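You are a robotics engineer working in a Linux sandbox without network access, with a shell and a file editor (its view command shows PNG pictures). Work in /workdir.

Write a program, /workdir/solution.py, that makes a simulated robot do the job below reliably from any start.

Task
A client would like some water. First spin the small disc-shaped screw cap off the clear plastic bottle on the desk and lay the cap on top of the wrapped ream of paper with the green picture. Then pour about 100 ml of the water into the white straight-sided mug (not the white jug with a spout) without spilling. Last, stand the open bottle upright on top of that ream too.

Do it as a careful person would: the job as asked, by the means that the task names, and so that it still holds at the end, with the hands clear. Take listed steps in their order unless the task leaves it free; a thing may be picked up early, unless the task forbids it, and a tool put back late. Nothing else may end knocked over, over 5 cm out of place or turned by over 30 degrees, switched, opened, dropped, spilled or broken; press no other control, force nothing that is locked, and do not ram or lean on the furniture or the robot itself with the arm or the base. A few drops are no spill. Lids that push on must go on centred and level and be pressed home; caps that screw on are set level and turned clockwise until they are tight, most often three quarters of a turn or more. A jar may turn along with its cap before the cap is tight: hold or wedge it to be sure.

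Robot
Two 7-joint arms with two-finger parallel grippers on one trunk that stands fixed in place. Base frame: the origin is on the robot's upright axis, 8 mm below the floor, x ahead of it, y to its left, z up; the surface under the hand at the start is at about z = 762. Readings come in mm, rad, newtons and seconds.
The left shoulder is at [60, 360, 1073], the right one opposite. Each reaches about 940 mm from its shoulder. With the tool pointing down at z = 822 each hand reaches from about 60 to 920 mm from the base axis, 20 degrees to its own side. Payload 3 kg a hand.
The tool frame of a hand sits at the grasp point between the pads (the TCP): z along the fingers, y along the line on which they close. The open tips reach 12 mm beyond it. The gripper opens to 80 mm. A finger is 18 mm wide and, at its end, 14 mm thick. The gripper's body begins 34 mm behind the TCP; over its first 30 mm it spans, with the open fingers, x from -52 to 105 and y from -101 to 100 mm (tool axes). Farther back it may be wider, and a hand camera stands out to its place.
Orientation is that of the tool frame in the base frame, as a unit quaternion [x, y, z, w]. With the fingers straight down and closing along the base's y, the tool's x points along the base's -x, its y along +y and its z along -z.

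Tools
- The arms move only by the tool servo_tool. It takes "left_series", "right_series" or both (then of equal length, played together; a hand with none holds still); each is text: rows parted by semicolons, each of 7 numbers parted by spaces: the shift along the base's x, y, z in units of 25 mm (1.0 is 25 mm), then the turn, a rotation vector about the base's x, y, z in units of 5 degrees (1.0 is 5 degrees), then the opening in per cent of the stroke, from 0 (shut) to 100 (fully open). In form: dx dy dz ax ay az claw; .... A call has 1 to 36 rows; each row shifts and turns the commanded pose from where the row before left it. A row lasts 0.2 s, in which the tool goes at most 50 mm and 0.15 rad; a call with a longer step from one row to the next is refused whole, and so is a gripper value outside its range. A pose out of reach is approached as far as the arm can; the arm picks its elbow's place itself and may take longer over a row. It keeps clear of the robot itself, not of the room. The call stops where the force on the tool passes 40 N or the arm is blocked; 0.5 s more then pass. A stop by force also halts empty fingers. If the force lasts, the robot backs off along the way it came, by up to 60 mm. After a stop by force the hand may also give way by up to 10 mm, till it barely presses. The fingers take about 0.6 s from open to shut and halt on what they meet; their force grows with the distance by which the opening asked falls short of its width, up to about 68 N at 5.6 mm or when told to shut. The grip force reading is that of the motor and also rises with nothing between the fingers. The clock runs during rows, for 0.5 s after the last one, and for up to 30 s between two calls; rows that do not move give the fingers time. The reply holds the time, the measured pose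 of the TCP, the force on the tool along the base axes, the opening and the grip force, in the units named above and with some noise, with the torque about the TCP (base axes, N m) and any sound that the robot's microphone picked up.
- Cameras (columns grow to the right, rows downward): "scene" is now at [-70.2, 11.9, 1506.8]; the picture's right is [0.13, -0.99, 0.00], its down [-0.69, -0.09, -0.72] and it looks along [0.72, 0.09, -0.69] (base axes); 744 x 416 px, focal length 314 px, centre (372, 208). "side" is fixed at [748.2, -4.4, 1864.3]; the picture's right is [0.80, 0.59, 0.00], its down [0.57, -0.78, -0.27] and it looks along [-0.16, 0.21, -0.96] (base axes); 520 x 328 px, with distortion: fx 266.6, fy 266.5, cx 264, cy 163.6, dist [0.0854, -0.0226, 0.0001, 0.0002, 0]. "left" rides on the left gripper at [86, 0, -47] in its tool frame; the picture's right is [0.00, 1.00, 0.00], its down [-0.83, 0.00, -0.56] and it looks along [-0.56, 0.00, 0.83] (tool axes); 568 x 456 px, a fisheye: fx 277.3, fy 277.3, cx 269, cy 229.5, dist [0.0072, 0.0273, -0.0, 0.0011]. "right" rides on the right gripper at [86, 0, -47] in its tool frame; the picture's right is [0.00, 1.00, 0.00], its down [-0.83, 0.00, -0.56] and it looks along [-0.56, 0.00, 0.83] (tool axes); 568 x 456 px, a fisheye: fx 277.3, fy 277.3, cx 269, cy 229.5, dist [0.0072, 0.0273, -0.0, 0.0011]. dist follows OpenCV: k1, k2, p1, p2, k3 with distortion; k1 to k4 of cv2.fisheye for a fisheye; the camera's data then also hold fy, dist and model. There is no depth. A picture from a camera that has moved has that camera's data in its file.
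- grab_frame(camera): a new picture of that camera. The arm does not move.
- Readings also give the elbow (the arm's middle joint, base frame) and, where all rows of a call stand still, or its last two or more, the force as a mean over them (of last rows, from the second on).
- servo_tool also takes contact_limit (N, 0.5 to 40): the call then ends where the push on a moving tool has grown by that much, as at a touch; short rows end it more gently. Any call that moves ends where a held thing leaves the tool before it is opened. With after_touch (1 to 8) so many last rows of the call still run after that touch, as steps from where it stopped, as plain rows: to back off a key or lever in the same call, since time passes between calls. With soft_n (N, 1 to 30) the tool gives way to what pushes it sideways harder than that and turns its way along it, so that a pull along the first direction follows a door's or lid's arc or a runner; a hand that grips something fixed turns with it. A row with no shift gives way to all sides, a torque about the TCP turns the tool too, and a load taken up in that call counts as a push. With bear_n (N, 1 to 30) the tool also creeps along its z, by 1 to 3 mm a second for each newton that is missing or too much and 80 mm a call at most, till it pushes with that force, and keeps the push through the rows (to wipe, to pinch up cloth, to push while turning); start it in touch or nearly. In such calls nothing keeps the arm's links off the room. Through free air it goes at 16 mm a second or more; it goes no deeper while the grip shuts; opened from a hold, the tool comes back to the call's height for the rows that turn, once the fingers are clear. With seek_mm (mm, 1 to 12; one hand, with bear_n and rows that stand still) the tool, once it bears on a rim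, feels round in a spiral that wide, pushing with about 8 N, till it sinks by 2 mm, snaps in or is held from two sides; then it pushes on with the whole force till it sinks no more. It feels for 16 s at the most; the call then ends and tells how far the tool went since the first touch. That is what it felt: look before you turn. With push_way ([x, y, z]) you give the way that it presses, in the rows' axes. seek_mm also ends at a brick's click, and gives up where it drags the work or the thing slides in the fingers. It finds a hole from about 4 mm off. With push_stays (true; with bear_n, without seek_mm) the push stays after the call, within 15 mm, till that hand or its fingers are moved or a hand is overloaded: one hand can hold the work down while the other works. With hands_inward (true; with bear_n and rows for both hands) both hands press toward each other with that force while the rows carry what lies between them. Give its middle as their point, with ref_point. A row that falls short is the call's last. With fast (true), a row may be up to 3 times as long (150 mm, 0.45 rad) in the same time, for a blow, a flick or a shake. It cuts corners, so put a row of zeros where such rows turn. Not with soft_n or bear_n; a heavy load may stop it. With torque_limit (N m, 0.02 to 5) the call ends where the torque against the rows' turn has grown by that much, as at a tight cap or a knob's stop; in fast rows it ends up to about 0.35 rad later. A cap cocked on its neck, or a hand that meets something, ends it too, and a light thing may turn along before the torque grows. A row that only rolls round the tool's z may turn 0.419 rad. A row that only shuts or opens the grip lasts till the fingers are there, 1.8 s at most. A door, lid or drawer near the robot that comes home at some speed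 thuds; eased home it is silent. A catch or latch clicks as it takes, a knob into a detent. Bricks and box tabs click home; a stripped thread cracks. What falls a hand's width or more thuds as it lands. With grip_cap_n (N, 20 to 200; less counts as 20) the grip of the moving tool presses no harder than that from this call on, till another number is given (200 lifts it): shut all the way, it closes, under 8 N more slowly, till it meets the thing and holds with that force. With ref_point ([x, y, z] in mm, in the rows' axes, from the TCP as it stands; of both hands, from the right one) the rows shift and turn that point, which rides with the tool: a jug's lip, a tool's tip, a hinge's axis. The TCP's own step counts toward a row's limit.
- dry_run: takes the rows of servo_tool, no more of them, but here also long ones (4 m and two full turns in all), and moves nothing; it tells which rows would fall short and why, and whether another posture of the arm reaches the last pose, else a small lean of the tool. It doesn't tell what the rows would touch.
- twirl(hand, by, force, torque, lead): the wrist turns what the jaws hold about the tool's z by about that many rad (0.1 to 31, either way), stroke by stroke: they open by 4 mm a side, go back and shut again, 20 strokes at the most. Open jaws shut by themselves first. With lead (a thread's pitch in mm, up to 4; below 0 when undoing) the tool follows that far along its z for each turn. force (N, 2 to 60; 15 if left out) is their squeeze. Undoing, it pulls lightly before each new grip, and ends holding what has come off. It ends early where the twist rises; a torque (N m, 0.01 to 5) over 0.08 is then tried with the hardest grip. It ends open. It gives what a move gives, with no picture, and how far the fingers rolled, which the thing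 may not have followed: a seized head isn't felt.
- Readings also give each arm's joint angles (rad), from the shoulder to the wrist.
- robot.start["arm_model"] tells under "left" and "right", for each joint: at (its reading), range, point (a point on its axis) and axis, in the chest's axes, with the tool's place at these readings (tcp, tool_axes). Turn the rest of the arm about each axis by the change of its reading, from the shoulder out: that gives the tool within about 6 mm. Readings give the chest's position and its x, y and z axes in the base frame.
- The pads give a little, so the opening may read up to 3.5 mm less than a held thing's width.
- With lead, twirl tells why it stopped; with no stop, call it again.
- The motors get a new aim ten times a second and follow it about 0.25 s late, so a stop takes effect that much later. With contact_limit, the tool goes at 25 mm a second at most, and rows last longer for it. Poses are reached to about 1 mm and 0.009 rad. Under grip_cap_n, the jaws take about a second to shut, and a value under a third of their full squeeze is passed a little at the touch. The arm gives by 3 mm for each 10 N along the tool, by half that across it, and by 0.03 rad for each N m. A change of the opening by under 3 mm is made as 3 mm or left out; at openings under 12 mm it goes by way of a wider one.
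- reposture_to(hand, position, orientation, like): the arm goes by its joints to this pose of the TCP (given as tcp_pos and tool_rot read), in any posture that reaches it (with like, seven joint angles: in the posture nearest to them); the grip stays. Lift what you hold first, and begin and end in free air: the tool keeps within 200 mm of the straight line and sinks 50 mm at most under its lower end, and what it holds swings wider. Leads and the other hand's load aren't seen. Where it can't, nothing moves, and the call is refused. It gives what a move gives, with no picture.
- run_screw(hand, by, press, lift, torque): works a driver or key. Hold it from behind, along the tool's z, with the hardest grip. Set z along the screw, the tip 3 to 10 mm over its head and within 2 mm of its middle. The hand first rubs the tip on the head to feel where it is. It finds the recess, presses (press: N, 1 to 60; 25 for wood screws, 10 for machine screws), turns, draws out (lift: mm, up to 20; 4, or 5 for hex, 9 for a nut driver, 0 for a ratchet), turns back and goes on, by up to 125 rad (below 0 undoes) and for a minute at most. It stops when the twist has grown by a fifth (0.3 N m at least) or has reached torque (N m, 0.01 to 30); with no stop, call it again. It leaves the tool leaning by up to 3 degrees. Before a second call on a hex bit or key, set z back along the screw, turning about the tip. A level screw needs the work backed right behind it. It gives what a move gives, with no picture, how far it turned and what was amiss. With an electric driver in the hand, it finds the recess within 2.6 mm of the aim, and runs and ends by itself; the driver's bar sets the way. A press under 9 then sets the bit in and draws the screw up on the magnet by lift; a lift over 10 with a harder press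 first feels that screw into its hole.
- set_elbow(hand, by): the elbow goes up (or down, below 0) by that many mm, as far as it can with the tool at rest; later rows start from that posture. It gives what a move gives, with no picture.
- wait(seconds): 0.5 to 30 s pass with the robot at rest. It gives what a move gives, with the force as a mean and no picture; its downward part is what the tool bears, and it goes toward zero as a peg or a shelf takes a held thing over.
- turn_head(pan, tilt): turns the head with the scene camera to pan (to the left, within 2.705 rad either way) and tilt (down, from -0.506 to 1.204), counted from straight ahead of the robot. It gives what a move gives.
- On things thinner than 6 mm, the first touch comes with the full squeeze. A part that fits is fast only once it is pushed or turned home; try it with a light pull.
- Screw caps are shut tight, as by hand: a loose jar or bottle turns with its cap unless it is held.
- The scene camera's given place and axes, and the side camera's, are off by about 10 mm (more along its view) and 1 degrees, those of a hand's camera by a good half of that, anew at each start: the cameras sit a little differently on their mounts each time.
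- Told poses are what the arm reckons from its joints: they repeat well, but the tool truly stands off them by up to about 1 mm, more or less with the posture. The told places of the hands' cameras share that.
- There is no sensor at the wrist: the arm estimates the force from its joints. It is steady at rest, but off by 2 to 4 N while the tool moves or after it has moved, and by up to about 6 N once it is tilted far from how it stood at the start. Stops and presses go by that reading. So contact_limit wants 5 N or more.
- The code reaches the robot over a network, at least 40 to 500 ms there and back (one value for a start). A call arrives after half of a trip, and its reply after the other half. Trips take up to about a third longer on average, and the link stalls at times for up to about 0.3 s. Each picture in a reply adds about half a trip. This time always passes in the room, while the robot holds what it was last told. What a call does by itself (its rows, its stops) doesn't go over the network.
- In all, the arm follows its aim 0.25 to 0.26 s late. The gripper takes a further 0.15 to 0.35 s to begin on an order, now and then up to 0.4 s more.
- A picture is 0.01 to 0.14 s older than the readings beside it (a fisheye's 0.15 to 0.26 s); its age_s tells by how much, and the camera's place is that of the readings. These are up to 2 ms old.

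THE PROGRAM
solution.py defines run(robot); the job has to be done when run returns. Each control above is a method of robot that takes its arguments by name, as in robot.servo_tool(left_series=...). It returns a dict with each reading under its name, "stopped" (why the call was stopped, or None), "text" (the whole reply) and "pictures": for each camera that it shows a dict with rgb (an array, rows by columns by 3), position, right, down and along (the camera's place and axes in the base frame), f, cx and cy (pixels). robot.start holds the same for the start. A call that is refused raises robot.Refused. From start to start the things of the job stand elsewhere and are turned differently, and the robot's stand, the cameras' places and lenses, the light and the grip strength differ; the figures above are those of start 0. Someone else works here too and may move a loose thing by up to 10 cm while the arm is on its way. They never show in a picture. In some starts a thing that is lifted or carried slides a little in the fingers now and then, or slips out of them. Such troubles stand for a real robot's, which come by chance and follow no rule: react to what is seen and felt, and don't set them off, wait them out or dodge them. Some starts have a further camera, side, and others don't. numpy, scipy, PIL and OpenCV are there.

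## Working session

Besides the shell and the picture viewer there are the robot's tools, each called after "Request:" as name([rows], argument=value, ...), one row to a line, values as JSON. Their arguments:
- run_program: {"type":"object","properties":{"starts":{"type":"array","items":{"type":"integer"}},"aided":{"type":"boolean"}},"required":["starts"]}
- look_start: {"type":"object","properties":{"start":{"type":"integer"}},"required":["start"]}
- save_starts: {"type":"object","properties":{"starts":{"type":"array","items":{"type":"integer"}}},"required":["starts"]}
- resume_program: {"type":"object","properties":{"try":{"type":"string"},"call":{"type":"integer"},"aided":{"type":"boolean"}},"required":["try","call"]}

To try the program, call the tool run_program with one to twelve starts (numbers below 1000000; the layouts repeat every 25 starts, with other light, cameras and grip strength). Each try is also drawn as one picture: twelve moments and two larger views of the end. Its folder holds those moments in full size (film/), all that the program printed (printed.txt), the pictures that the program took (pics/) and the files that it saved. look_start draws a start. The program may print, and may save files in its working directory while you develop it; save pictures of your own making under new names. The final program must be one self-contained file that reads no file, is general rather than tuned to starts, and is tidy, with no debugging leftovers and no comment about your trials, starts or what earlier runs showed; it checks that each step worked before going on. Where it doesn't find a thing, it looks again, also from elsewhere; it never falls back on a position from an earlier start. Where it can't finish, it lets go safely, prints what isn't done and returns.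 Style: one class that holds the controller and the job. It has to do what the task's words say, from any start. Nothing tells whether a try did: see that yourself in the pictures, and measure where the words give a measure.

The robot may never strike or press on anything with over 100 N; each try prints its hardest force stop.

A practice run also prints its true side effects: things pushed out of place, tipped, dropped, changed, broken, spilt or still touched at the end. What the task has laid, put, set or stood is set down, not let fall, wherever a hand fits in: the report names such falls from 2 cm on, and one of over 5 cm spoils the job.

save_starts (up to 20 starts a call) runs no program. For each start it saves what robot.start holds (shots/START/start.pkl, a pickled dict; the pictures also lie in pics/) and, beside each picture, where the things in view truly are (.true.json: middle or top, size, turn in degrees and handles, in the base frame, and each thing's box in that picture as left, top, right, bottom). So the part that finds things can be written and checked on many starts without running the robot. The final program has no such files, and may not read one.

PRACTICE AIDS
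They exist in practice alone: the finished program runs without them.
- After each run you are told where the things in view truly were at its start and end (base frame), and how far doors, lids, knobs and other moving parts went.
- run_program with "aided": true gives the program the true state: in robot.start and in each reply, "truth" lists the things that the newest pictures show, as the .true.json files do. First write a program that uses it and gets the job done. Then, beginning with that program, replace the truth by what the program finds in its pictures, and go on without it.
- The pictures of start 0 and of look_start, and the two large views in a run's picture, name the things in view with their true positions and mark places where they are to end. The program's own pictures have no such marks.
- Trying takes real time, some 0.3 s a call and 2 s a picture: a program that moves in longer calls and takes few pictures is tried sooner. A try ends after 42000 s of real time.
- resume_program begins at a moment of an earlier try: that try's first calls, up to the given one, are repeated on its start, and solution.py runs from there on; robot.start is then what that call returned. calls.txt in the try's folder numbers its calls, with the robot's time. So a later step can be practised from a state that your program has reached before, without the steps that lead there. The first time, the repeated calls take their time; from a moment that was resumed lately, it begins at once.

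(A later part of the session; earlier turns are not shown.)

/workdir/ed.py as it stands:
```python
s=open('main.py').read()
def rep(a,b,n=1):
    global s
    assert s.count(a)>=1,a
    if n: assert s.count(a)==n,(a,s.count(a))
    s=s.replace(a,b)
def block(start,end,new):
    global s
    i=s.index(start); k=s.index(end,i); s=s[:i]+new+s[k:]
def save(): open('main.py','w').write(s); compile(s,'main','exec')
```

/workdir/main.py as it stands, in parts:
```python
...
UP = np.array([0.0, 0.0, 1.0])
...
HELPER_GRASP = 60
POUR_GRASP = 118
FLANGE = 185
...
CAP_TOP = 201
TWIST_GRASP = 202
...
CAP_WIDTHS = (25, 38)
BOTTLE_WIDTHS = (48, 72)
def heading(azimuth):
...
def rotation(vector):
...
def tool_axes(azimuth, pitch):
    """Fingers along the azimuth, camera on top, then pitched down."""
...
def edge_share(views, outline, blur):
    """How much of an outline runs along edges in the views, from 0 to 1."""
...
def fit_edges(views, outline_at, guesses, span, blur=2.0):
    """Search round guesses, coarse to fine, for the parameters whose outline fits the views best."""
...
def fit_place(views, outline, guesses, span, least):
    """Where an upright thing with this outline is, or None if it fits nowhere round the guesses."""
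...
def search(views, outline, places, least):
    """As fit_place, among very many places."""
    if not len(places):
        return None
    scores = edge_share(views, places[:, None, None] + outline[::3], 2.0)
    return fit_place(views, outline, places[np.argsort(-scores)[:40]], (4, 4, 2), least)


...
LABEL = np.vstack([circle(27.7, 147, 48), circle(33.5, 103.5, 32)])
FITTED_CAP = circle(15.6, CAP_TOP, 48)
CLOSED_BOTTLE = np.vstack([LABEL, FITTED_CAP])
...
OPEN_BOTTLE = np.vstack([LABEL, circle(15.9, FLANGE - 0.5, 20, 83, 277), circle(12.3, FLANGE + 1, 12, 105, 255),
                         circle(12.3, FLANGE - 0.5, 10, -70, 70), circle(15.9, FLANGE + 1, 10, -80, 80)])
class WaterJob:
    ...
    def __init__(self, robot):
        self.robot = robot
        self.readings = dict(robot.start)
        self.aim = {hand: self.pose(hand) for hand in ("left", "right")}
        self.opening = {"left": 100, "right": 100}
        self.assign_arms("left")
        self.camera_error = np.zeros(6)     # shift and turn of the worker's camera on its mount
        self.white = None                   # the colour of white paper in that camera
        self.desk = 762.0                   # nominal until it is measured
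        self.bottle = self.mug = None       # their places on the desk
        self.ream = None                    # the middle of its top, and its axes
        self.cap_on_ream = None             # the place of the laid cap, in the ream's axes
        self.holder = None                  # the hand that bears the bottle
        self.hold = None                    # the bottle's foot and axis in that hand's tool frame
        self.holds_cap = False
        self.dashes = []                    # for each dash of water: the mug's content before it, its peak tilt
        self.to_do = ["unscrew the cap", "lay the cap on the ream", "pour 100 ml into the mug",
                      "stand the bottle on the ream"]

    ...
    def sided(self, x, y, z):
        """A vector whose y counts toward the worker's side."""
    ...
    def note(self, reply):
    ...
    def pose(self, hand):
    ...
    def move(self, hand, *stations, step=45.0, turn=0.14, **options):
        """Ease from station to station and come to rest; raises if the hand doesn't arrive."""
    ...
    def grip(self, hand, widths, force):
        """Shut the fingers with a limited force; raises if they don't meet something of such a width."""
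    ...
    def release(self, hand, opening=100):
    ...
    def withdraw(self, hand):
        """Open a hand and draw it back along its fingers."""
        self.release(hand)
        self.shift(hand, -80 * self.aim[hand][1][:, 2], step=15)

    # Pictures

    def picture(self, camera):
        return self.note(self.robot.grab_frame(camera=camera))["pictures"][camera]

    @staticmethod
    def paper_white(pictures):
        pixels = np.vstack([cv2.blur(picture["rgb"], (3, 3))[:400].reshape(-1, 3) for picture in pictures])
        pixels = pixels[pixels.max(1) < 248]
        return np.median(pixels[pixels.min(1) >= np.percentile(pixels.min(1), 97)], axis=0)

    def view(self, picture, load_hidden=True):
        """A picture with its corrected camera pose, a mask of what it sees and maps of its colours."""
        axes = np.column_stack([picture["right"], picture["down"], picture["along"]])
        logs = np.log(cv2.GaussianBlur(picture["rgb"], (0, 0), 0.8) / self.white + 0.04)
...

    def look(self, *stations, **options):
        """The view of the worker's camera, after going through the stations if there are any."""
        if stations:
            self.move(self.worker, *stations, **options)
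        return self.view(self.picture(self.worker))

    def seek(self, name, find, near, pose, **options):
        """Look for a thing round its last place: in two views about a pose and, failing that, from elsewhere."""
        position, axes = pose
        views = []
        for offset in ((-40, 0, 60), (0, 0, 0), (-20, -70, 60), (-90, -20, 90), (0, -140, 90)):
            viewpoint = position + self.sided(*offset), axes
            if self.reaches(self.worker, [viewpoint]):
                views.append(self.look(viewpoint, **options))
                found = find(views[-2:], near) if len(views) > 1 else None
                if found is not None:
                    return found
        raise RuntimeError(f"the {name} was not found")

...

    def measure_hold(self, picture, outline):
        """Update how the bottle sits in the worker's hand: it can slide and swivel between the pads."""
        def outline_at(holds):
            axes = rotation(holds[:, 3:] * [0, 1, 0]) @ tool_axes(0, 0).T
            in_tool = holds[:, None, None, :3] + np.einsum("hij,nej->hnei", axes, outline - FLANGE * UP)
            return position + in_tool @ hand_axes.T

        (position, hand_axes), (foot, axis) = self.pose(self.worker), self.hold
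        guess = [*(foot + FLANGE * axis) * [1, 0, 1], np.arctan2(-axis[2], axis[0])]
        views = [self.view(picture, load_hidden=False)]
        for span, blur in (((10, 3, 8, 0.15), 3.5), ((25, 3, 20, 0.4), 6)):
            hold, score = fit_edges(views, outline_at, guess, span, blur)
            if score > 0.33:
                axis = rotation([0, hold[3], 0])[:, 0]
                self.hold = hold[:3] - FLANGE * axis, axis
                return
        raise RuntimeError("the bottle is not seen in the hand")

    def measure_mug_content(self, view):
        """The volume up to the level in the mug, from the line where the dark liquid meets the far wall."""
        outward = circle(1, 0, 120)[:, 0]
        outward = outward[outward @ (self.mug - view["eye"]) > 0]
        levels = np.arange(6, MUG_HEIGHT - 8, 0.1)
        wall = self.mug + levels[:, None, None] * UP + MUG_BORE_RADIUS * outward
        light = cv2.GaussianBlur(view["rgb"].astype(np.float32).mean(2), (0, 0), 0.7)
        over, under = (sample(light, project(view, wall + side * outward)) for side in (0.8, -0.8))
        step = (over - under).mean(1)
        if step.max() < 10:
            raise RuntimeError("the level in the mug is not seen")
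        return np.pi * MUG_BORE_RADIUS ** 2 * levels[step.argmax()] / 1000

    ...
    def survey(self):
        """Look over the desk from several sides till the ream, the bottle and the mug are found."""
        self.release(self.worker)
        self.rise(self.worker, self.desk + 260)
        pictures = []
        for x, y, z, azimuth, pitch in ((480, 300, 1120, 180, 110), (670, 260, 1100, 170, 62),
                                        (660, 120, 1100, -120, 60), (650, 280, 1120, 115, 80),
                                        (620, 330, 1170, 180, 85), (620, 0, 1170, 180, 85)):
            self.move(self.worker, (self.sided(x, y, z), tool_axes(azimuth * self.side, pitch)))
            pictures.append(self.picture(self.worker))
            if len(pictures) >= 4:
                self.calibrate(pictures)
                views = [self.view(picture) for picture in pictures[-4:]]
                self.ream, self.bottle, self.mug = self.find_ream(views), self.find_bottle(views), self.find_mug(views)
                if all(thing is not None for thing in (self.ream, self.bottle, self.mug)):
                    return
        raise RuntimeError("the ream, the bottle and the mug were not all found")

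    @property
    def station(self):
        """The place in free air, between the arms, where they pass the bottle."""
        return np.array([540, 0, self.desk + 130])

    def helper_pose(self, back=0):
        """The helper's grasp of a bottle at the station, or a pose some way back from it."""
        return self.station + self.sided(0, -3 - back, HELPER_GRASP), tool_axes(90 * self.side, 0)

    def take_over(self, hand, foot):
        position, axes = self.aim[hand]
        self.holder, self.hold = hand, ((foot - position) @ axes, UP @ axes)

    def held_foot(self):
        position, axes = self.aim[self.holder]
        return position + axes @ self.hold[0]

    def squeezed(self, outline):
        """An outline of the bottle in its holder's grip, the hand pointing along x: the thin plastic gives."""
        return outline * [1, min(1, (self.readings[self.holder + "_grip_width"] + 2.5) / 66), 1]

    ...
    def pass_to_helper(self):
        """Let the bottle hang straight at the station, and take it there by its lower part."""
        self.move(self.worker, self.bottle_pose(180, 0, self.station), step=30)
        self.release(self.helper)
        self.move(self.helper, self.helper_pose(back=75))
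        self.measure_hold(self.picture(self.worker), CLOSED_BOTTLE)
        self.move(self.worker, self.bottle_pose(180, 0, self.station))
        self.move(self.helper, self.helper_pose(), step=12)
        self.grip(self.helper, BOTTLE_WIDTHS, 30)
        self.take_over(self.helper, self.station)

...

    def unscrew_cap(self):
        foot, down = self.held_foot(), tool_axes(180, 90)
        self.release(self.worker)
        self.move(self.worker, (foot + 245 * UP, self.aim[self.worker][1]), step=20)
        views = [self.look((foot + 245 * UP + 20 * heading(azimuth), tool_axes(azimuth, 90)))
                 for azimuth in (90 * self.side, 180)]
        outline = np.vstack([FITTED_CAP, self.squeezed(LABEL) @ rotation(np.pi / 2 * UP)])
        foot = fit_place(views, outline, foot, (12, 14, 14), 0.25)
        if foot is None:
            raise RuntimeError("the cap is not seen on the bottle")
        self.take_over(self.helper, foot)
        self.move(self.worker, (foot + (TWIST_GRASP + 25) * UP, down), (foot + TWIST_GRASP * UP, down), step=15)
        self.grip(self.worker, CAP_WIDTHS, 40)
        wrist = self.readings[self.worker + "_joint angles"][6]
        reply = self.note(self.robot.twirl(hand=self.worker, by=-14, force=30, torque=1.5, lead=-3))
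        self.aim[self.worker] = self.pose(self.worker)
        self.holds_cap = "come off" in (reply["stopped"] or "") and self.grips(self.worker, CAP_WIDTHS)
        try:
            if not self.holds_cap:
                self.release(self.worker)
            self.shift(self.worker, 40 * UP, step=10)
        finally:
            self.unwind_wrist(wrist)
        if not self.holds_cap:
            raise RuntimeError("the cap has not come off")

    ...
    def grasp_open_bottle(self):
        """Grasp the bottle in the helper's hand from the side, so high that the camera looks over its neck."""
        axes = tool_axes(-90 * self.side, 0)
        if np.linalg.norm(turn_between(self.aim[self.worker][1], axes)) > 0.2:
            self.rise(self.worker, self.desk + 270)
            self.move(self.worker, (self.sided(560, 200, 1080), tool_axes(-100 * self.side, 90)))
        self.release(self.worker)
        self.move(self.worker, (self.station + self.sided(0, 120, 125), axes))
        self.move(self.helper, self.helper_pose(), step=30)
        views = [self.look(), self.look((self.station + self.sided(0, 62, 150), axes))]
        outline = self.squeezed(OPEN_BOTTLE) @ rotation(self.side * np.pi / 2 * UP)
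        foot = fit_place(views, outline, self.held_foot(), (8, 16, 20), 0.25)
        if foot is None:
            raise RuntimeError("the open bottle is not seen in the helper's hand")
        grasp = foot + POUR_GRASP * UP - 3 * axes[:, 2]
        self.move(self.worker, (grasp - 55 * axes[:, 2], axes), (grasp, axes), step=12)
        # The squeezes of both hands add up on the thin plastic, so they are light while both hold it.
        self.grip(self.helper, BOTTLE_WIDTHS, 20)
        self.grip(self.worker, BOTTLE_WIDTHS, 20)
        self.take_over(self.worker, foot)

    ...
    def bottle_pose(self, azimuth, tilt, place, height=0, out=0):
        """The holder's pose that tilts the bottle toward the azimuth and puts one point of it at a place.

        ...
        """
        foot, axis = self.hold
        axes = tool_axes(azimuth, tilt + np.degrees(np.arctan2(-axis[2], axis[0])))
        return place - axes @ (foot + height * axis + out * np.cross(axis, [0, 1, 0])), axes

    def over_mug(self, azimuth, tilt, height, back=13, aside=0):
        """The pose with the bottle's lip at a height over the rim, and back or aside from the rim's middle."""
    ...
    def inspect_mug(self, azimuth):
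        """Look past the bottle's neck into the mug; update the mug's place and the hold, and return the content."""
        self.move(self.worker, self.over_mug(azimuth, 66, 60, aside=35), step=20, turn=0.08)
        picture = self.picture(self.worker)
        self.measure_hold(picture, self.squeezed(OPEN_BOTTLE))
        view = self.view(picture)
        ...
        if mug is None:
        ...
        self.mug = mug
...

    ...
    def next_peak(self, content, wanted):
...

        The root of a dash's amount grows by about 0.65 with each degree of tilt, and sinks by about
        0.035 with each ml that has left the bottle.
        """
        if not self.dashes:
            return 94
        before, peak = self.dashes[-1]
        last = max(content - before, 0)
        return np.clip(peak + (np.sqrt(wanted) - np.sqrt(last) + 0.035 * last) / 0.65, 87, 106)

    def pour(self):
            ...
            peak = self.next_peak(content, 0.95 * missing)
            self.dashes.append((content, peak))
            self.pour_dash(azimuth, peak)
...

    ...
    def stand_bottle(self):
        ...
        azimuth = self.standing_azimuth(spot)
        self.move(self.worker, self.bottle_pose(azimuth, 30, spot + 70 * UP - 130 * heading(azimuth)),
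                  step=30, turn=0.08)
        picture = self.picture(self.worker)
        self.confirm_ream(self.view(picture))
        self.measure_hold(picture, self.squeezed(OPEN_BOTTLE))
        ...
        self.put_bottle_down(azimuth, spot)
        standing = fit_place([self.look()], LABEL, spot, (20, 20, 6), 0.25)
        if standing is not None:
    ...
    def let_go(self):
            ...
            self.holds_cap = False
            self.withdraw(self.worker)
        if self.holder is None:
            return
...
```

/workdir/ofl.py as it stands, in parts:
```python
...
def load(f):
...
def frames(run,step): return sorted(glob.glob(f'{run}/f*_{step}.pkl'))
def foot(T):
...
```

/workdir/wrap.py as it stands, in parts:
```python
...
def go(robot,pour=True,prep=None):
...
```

```bash
cd /workdir && python3 - <<'E'
from ed import *
block('''        """Update how the bottle sits in the worker's hand''','''    def measure_mug_content''','''        """Update how the bottle sits in its holder's hand: it can slide and swivel between the pads."""
        def outline_at(holds):
            axes = rotation(holds[:, 3:] * [0, 1, 0]) @ tool_axes(0, 0).T
            in_tool = holds[:, None, None, :3] + np.einsum("hij,nej->hnei", axes, outline - FLANGE * UP)
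            return position + in_tool @ hand_axes.T

        (position, hand_axes), (foot, axis) = self.pose(self.holder), self.hold
        guesses = [[*rotation([0, turn, 0]) @ (foot + FLANGE * axis) * [1, 0, 1], np.radians(self.swivel) + turn]
                   for turn in (0, -0.1, 0.1, -0.2, 0.2)]
        views = [self.view(picture, load_hidden=False) for picture in pictures]
        fits = [fit_edges(views, outline_at, guesses[0], (10, 4, 8, 0.1), 3),
                fit_edges(views, outline_at, guesses, (22, 4, 10, 0.08), 4.5)]
        hold, score = max(fits, key=lambda fit: fit[1])
        if score < 0.28:
            raise RuntimeError("the bottle is not seen in the hand")
        axis = rotation([0, hold[3], 0])[:, 0]
        self.hold = hold[:3] - FLANGE * axis, axis

''')
rep("def measure_hold(self, picture, outline):","def measure_hold(self, pictures, outline):")
rep("self.measure_hold(self.picture(self.worker), CLOSED_BOTTLE)","self.measure_hold([self.picture(self.worker)], CLOSED_BOTTLE)")
rep("self.measure_hold(picture, self","self.measure_hold([picture], self",2)
block("    def held_foot(self):","    def squeezed",'''    @property
    def swivel(self):
        """The pitch of the holder's hand at which the bottle is upright."""
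        axis = self.hold[1]
        return np.degrees(np.arctan2(-axis[2], axis[0]))

    def held_point(self, height):
        """Where the axis of the held bottle is, at a height above its foot."""
        (position, axes), (foot, axis) = self.pose(self.holder), self.hold
        return position + axes @ (foot + height * axis)

''')
rep("axes = tool_axes(azimuth, tilt + np.degrees(np.arctan2(-axis[2], axis[0])))","axes = tool_axes(azimuth, tilt + self.swivel)")
rep('''    scores = edge_share(views, places[:, None, None] + outline[::3], 2.0)
''','''    scores = np.concatenate([edge_share(views, part[:, None, None] + outline[::3], 2.0)
                             for part in np.array_split(places, len(places) // 5000 + 1)])
''')
save()
E
cat > off3.py <<'E'
from ofl import *
import sys,time
rng=np.random.default_rng(1)
fe=M.fit_edges; sc=[]
def fit(*a):
    x,s=fe(*a); sc.append(s); return x,s
M.fit_edges=fit
kind=sys.argv[2]
for run in sorted(glob.glob(sys.argv[1])):
    fs=frames(run,{'cap':'unscrewcap','open':'takefromhelper','pour':'pour','stand':'standbottle','hang':'passtohelper'}[kind])
    fs=fs[:2] if kind in('cap','open') else fs[2:3] if kind in('pour','stand') else fs[:1]
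    if not fs: continue
    L=[load(f) for f in fs]; j,_,T=L[-1]; pics=[l[1] for l in L]
    outline=np.vstack([M.FITTED_CAP,j.squeezed(M.LABEL)]) if kind=='cap' else M.CLOSED_BOTTLE if kind=='hang' else j.squeezed(M.OPEN_BOTTLE)
    t=time.time(); sc.clear(); j.measure_hold(pics,outline); t=time.time()-t; h0=j.hold; s0=j.swivel; f0=j.held_point(190)
    c=j.held_point(99)-T['water bottle']['centre']; tilt=np.degrees(np.arccos((j.pose(j.holder)[1]@h0[1])[2]))
    out=f"{run[5:]:13s} {sc[0]:.2f} {sc[1]:.2f} c{c} tilt {tilt:.1f}/{T['water bottle']['tilt']} "+(f"lid{j.held_point(195)-T['lid']['centre']}" if kind=='cap' else '')
    for k in range(2):
        R=M.rotation([0,rng.uniform(-.22,.22),0]); j.hold=(R@h0[0]+rng.uniform(-1,1,3)*[13,0,4],R@h0[1]); sc.clear()
        try: j.measure_hold(pics,outline); out+=f" | {max(sc):.2f} {np.linalg.norm(j.held_point(190)-f0):.1f} {j.swivel-s0:.1f}"
        except RuntimeError: out+=' | FAIL'
    print(out,flush=True)
E
(python3 off3.py 'runs/018_*' cap > o1.txt 2>&1; python3 off3.py 'runs/018_*' pour > o3.txt 2>&1) & python3 off3.py 'runs/018_*' open > o2.txt 2>&1; wait; cat o1.txt; echo; cat o2.txt; echo; cat o3.txt
```

```text
018_start0    0.54 0.54 c[-0.5 -0.5  0.8] tilt 0.8/1 lid[-0.5 -0.2 -0.2] | 0.54 0.1 -0.0 | 0.54 0.1 0.0
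018_start11   0.56 0.56 c[-0.1  0.1  0.5] tilt 0.7/0 lid[0.3 0.2 0.5] | 0.56 0.0 -0.1 | 0.56 0.1 -0.0
018_start12   0.54 0.54 c[ 0.  -1.  -0.6] tilt 0.4/0 lid[ 0.4 -0.4 -0.6] | 0.54 0.2 -0.1 | 0.54 0.0 -0.1
018_start13   0.47 0.47 c[ 1.8  0.1 -0.6] tilt 2.3/2 lid[ 0.9  0.9 -0.6] | 0.47 0.2 -0.1 | 0.47 0.1 0.1
018_start14   0.54 0.54 c[-0.4 -0.5  0.1] tilt 0.1/0 lid[-0.4 -0.4 -0.9] | 0.54 0.0 -0.1 | 0.53 0.3 0.2
018_start20   0.55 0.55 c[-0.7 -0.8  1. ] tilt 0.2/1 lid[ 0.3 -0.5  1. ] | 0.55 0.0 -0.0 | 0.55 0.2 0.0
018_start25   0.56 0.56 c[0.1 0.4 0.8] tilt 0.9/1 lid[ 0.3 -0.1 -0.2] | 0.56 0.2 -0.0 | 0.56 0.4 0.0
018_start4    0.51 0.58 c[-0.5 -0.1  2.5] tilt 5.1/5 lid[0.5 0.4 1.1] | 0.58 0.2 -0.3 | 0.58 0.1 -0.4
018_start5    0.55 0.54 c[-0.9 -0.2 -0. ] tilt 0.4/0 lid[-0.9 -0.4 -0. ] | 0.55 0.1 0.1 | 0.54 0.2 0.1
018_start7    0.56 0.56 c[-0.2  0.4  1.8] tilt 0.0/0 lid[0.8 0.4 1.8] | 0.55 0.4 -0.8 | 0.56 0.2 -0.1
018_start9    0.50 0.50 c[-0.3 -0.2 -0.2] tilt 0.7/1 lid[ 0.7 -0.1 -0.2] | 0.50 0.0 -0.0 | 0.50 0.1 -0.2

018_start0    0.54 0.53 c[-0.6  0.9 -0. ] tilt 0.2/0  | 0.54 0.3 0.2 | 0.53 1.0 -0.9
018_start11   0.50 0.50 c[-1.3 -0.5 -0.2] tilt 1.0/0  | 0.50 3.1 -1.6 | 0.50 2.3 -1.5
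018_start12   0.52 0.51 c[-0.   1.4  1.1] tilt 1.0/0  | 0.52 0.0 -0.1 | 0.52 0.1 0.0
018_start13   0.51 0.50 c[-1.3  1.4  2.6] tilt 0.7/1  | 0.47 3.8 0.2 | 0.50 0.1 -0.0
018_start14   0.54 0.54 c[-0.4 -0.9 -0.4] tilt 0.3/0  | 0.54 0.1 0.2 | 0.54 0.4 -0.1
018_start20   0.51 0.51 c[-0.7  1.5  0.4] tilt 1.4/1  | 0.51 0.5 0.5 | 0.49 2.0 -0.6
018_start25   0.56 0.56 c[-0.6  1.7 -1.2] tilt 0.3/1  | 0.56 0.6 -0.3 | 0.56 0.3 0.2
018_start4    0.45 0.43 c[1.3 1.9 1.2] tilt 1.8/3  | 0.45 0.2 0.0 | 0.41 2.1 -2.5
018_start5    0.51 0.50 c[-1.   0.8  0.5] tilt 0.1/0  | 0.48 2.5 -0.2 | 0.50 0.6 0.9
018_start7    0.59 0.58 c[-0.6  2.3  2.9] tilt 0.2/0  | 0.54 1.6 -0.4 | 0.59 0.2 0.1
018_start9    0.55 0.55 c[0.1 1.9 1.4] tilt 0.5/1  | 0.54 0.7 -0.2 | 0.55 0.4 0.4

018_start0    0.60 0.56 c[-1.6  0.4 -1.9] tilt 64.8/65  | 0.60 0.1 0.0 | 0.60 0.1 -0.0
018_start12   0.50 0.50 c[-0.5  0.1 -1.7] tilt 65.6/66  | 0.50 0.3 0.3 | 0.50 0.1 0.0
018_start13   0.51 0.51 c[-1.8 -1.4  0.8] tilt 65.5/66  | 0.51 0.2 0.0 | 0.51 0.0 0.0
018_start14   0.40 0.52 c[ 0.2  0.8 -2.5] tilt 58.2/59  | 0.51 0.1 0.0 | 0.52 0.0 0.0
018_start20   0.50 0.50 c[-0.9  0.8 -0.8] tilt 66.4/67  | 0.50 0.0 0.0 | 0.49 0.3 -0.2
018_start25   0.57 0.51 c[-1.   0.9 -1.8] tilt 64.4/65  | 0.57 0.1 -0.0 | 0.57 0.1 0.0
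018_start4    0.33 0.33 c[1.4 1.2 0.1] tilt 66.1/67  | 0.33 0.1 0.1 | 0.33 0.4 -0.7
018_start5    0.53 0.52 c[-1.1  0.2 -1.8] tilt 65.9/66  | 0.53 0.1 -0.1 | 0.53 0.1 -0.0
018_start7    0.53 0.52 c[-0.4 -0.5  0.8] tilt 65.5/66  | 0.50 0.4 -0.2 | 0.53 0.3 0.1
018_start9    0.43 0.57 c[-0.9  0.  -0.2] tilt 56.6/57  | 0.57 0.1 -0.0 | 0.57 0.1 0.0
```

```bash
cd /workdir && grep -h "measure_hold\|pour_dash\|mug_content" runs/018_start14/log.txt runs/018_start9/log.txt; python3 - <<'E'
from ed import *
block("    def unscrew_cap(self):","        wrist = self.readings",'''    def unscrew_cap(self):
        over, down = self.held_point(CAP_TOP) + 44 * UP, tool_axes(180, 90)
        self.release(self.worker)
        self.move(self.worker, (over, self.aim[self.worker][1]), step=20)
        pictures = [self.picture_from((over + 20 * heading(azimuth), tool_axes(azimuth, 90)))
                    for azimuth in (90 * self.side, 180)]
        self.measure_hold(pictures, np.vstack([FITTED_CAP, self.squeezed(LABEL)]))
        self.present_bottle()
        grasp = self.held_point(TWIST_GRASP)
        self.move(self.worker, (grasp + 25 * UP, down), (grasp, down), step=15)
        self.grip(self.worker, CAP_WIDTHS, 200)
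        # The tight first part of the turn goes slowly, so that the bottle doesn't roll in the helper's grip.
        self.move(self.worker, (grasp, rotation(0.7 * UP) @ down), turn=0.04)
''')
block("        self.move(self.helper, self.helper_pose(), step=30)\n        views","        self.move(self.worker, (grasp - 55",'''        self.present_bottle()
        pictures = [self.picture(self.worker), self.picture_from((self.station + self.sided(0, 62, 150), axes))]
        self.measure_hold(pictures, self.squeezed(OPEN_BOTTLE))
        self.present_bottle()
        foot, grasp = self.held_point(0), self.held_point(POUR_GRASP) - 3 * axes[:, 2]
''')
block("    def helper_pose(self","    def take_over",'''    def present_bottle(self):
        """The helper holds the bottle upright at the station."""
        self.move(self.helper, self.bottle_pose(90 * self.side, 0, self.station), step=30)

''')
block("        self.move(self.worker, self.bottle_pose(180, 0, self.station), step=30)","        self.take_over(self.helper, self.station)",'''        grasp, axes = self.station + self.sided(0, -3, HELPER_GRASP), tool_axes(90 * self.side, 0)
        self.move(self.worker, self.bottle_pose(180, 0, self.station), step=30)
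        self.release(self.helper)
        self.move(self.helper, (grasp - 75 * axes[:, 2], axes))
        self.measure_hold([self.picture(self.worker)], CLOSED_BOTTLE)
        self.move(self.worker, self.bottle_pose(180, 0, self.station))
        self.move(self.helper, (grasp, axes), step=12)
        self.grip(self.helper, BOTTLE_WIDTHS, 40)
''')
block("    def look(self","    def seek(",'''    def look(self, *stations, **options):
        return self.view(self.picture_from(*stations, **options))

''')
rep('''    @staticmethod
    def paper_white''','''    def picture_from(self, *stations, **options):
        """A picture of the worker's camera, after going through the stations."""
        self.move(self.worker, *stations, **options)
        return self.picture(self.worker)

    @staticmethod
    def paper_white''')
rep('''            self.move(self.worker, (self.sided(x, y, z), tool_axes(azimuth * self.side, pitch)))
            pictures.append(self.picture(self.worker))
''','''            pictures.append(self.picture_from((self.sided(x, y, z), tool_axes(azimuth * self.side, pitch))))
''')
rep('''        self.move(self.worker, self.over_mug(azimuth, 66, 60, aside=35), step=20, turn=0.08)
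        picture = self.picture(self.worker)
''','''        picture = self.picture_from(self.over_mug(azimuth, 66, 60, aside=35), step=20, turn=0.08)
''')
rep('''        self.move(self.worker, self.bottle_pose(azimuth, 30, spot + 70 * UP - 130 * heading(azimuth)),
                  step=30, turn=0.08)
        picture = self.picture(self.worker)
''','''        picture = self.picture_from(self.bottle_pose(azimuth, 30, spot + 70 * UP - 130 * heading(azimuth)),
                                    step=30, turn=0.08)
''')
rep("fit_place([self.look()], LABEL, spot, (20, 20, 6), 0.25)","fit_place([self.view(self.picture(self.worker))], LABEL, spot, (20, 20, 6), 0.35)")
save()
E
grep -n "look()" main.py; grep -n "held_foot\|helper_pose" main.py
```

```text
   fit measure_hold 0.59 [ 0.43 -0.43 13.28  1.56] d [ 0.43 -0.43  0.28 -0.01]
   fit measure_hold 0.52 [61.53 -0.29 -3.94  0.13] d [-5.47 -0.29 -6.94  0.13]
   measure_mug_content 115.4
   pour_dash -81.06137563192004 94
   fit measure_hold 0.40 [61.09 -0.37 -9.3   0.22] d [-0.44 -0.37 -5.36  0.09]
   measure_mug_content 133.5
   pour_dash -81.06137563192004 101.98769557650704
   fit measure_hold 0.42 [61.26 -0.41 -9.7   0.21] d [ 0.17 -0.41 -0.4  -0.01]
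   measure_mug_content 269.0
   fit measure_hold 0.44 [61.24 -0.15 -9.38  0.2 ] d [-0.02 -0.15  0.32 -0.01]
   fit measure_hold 0.50 [-1.26 -0.14 13.48  1.58] d [-1.26 -0.14  0.48  0.  ]
   fit measure_hold 0.57 [62.65  0.52 -3.67  0.16] d [-4.35  0.52 -6.67  0.16]
   measure_mug_content 114.6
   pour_dash -75.62585387187666 94
   fit measure_hold 0.52 [63.01  0.51 -3.96  0.17] d [ 0.36  0.51 -0.3   0.01]
   measure_mug_content 149.4
   pour_dash -75.62585387187666 98.90598598287801
   fit measure_hold 0.53 [62.87  0.57 -4.13  0.17] d [-0.15  0.57 -0.17  0.  ]
   measure_mug_content 211.1
   fit measure_hold 0.51 [61.68  0.32 -8.89  0.24] d [-1.19  0.32 -4.76  0.07]
```

```bash
cd /workdir && python3 - <<'E'
from ed import *
rep('''        self.dashes = []                    # for each dash of water: the mug's content before it, its peak tilt
''','''        self.dashes = []                    # for each dash of water: the mug's content before it, peak tilt, swivel
''')
rep('''        0.035 with each ml that has left the bottle.
''','''        0.035 with each ml that has left the bottle. If the bottle has swivelled back in the hand
        meanwhile, the last dash may have been tipped less than meant.
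''')
rep('''        before, peak = self.dashes[-1]
        last = max(content - before, 0)
''','''        before, peak, swivel = self.dashes[-1]
        last, peak = max(content - before, 0), peak - max(self.swivel - swivel, 0)
''')
rep("self.dashes.append((content, peak))","self.dashes.append((content, peak, self.swivel))")
rep('''            self.withdraw(self.worker)
            self.move(self.worker, (self.sided(430''','''            self.withdraw(self.worker)
            self.move(self.worker, (self.sided(430''')
save()
E
sed -n '/def present_bottle/,/def unwind_wrist/p' main.py
cat > solution.py <<'E'
import sys; sys.path.insert(0,'/workdir')
import wrap
def run(robot): wrap.go(robot,pour=True)
E
```

```text
    def present_bottle(self):
        """The helper holds the bottle upright at the station."""
        self.move(self.helper, self.bottle_pose(90 * self.side, 0, self.station), step=30)

    def take_over(self, hand, foot):
        position, axes = self.aim[hand]
        self.holder, self.hold = hand, ((foot - position) @ axes, UP @ axes)

    @property
    def swivel(self):
        """The pitch of the holder's hand at which the bottle is upright."""
        axis = self.hold[1]
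        return np.degrees(np.arctan2(-axis[2], axis[0]))

    def held_point(self, height):
        """Where the axis of the held bottle is, at a height above its foot."""
        (position, axes), (foot, axis) = self.pose(self.holder), self.hold
        return position + axes @ (foot + height * axis)

    def squeezed(self, outline):
        """An outline of the bottle in its holder's grip, the hand pointing along x: the thin plastic gives."""
        return outline * [1, min(1, (self.readings[self.holder + "_grip_width"] + 2.5) / 66), 1]

    def require_bottle(self):
        if not (self.holder and self.grips(self.holder, BOTTLE_WIDTHS)):
            raise RuntimeError("no hand holds the bottle")

    def lift_bottle(self):
        """Lift the bottle by its cap, clear of the other things."""
        over = self.bottle + (CARRY_GRASP + 40) * UP, self.from_above(self.bottle, 35)
        self.bottle = self.seek("bottle", self.find_bottle, self.bottle, over)
        grasp, axes = self.bottle + CARRY_GRASP * UP, self.from_above(self.bottle, 35)
        view = self.look((grasp + 35 * UP, axes), (grasp, axes), step=15)
        if fit_place([view], CLOSED_BOTTLE, self.bottle, (4, 4, 3), 0.3) is None:
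            raise RuntimeError("the bottle is not between the fingers")
        self.grip(self.worker, CAP_WIDTHS, 40)
        self.take_over(self.worker, self.bottle)
        self.shift(self.worker, 130 * UP, step=30)

    def pass_to_helper(self):
        """Let the bottle hang straight at the station, and take it there by its lower part."""
        grasp, axes = self.station + self.sided(0, -3, HELPER_GRASP), tool_axes(90 * self.side, 0)
        self.move(self.worker, self.bottle_pose(180, 0, self.station), step=30)
        self.release(self.helper)
        self.move(self.helper, (grasp - 75 * axes[:, 2], axes))
        self.measure_hold([self.picture(self.worker)], CLOSED_BOTTLE)
        self.move(self.worker, self.bottle_pose(180, 0, self.station))
        self.move(self.helper, (grasp, axes), step=12)
        self.grip(self.helper, BOTTLE_WIDTHS, 40)
        self.take_over(self.helper, self.station)

    def open_bottle(self):
        if self.holder is None:
            self.survey()
            self.lift_bottle()
        if self.holder == self.worker:
            self.pass_to_helper()
        if not self.holds_cap:
            self.unscrew_cap()
        self.to_do.remove("unscrew the cap")

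    def unscrew_cap(self):
        over, down = self.held_point(CAP_TOP) + 44 * UP, tool_axes(180, 90)
        self.release(self.worker)
        self.move(self.worker, (over, self.aim[self.worker][1]), step=20)
        pictures = [self.picture_from((over + 20 * heading(azimuth), tool_axes(azimuth, 90)))
                    for azimuth in (90 * self.side, 180)]
        self.measure_hold(pictures, np.vstack([FITTED_CAP, self.squeezed(LABEL)]))
        self.present_bottle()
        grasp = self.held_point(TWIST_GRASP)
        self.move(self.worker, (grasp + 25 * UP, down), (grasp, down), step=15)
        self.grip(self.worker, CAP_WIDTHS, 200)
        # The tight first part of the turn goes slowly, so that the bottle doesn't roll in the helper's grip.
        self.move(self.worker, (grasp, rotation(0.7 * UP) @ down), turn=0.04)
        wrist = self.readings[self.worker + "_joint angles"][6]
        reply = self.note(self.robot.twirl(hand=self.worker, by=-14, force=30, torque=1.5, lead=-3))
        self.aim[self.worker] = self.pose(self.worker)
        self.holds_cap = "come off" in (reply["stopped"] or "") and self.grips(self.worker, CAP_WIDTHS)
        try:
            if not self.holds_cap:
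                self.release(self.worker)
            self.shift(self.worker, 40 * UP, step=10)
        finally:
            self.unwind_wrist(wrist)
        if not self.holds_cap:
            raise RuntimeError("the cap has not come off")

    def unwind_wrist(self, reading):
```

```bash
cd /workdir && python3 - <<'E'
from ed import *
block("        self.grip(self.worker, CAP_WIDTHS, 200)","        reply = self.note(self.robot.twirl",'''        wrist = self.readings[self.worker + "_joint angles"][6]
        # The tight first part of the turn goes slowly, so that the bottle doesn't roll in the helper's grip.
        self.grip(self.worker, CAP_WIDTHS, 200)
        self.move(self.worker, (grasp, rotation(0.7 * UP) @ down), turn=0.04)
        self.grip(self.worker, CAP_WIDTHS, 40)
''')
save()
E
```

```text
(no output)
```

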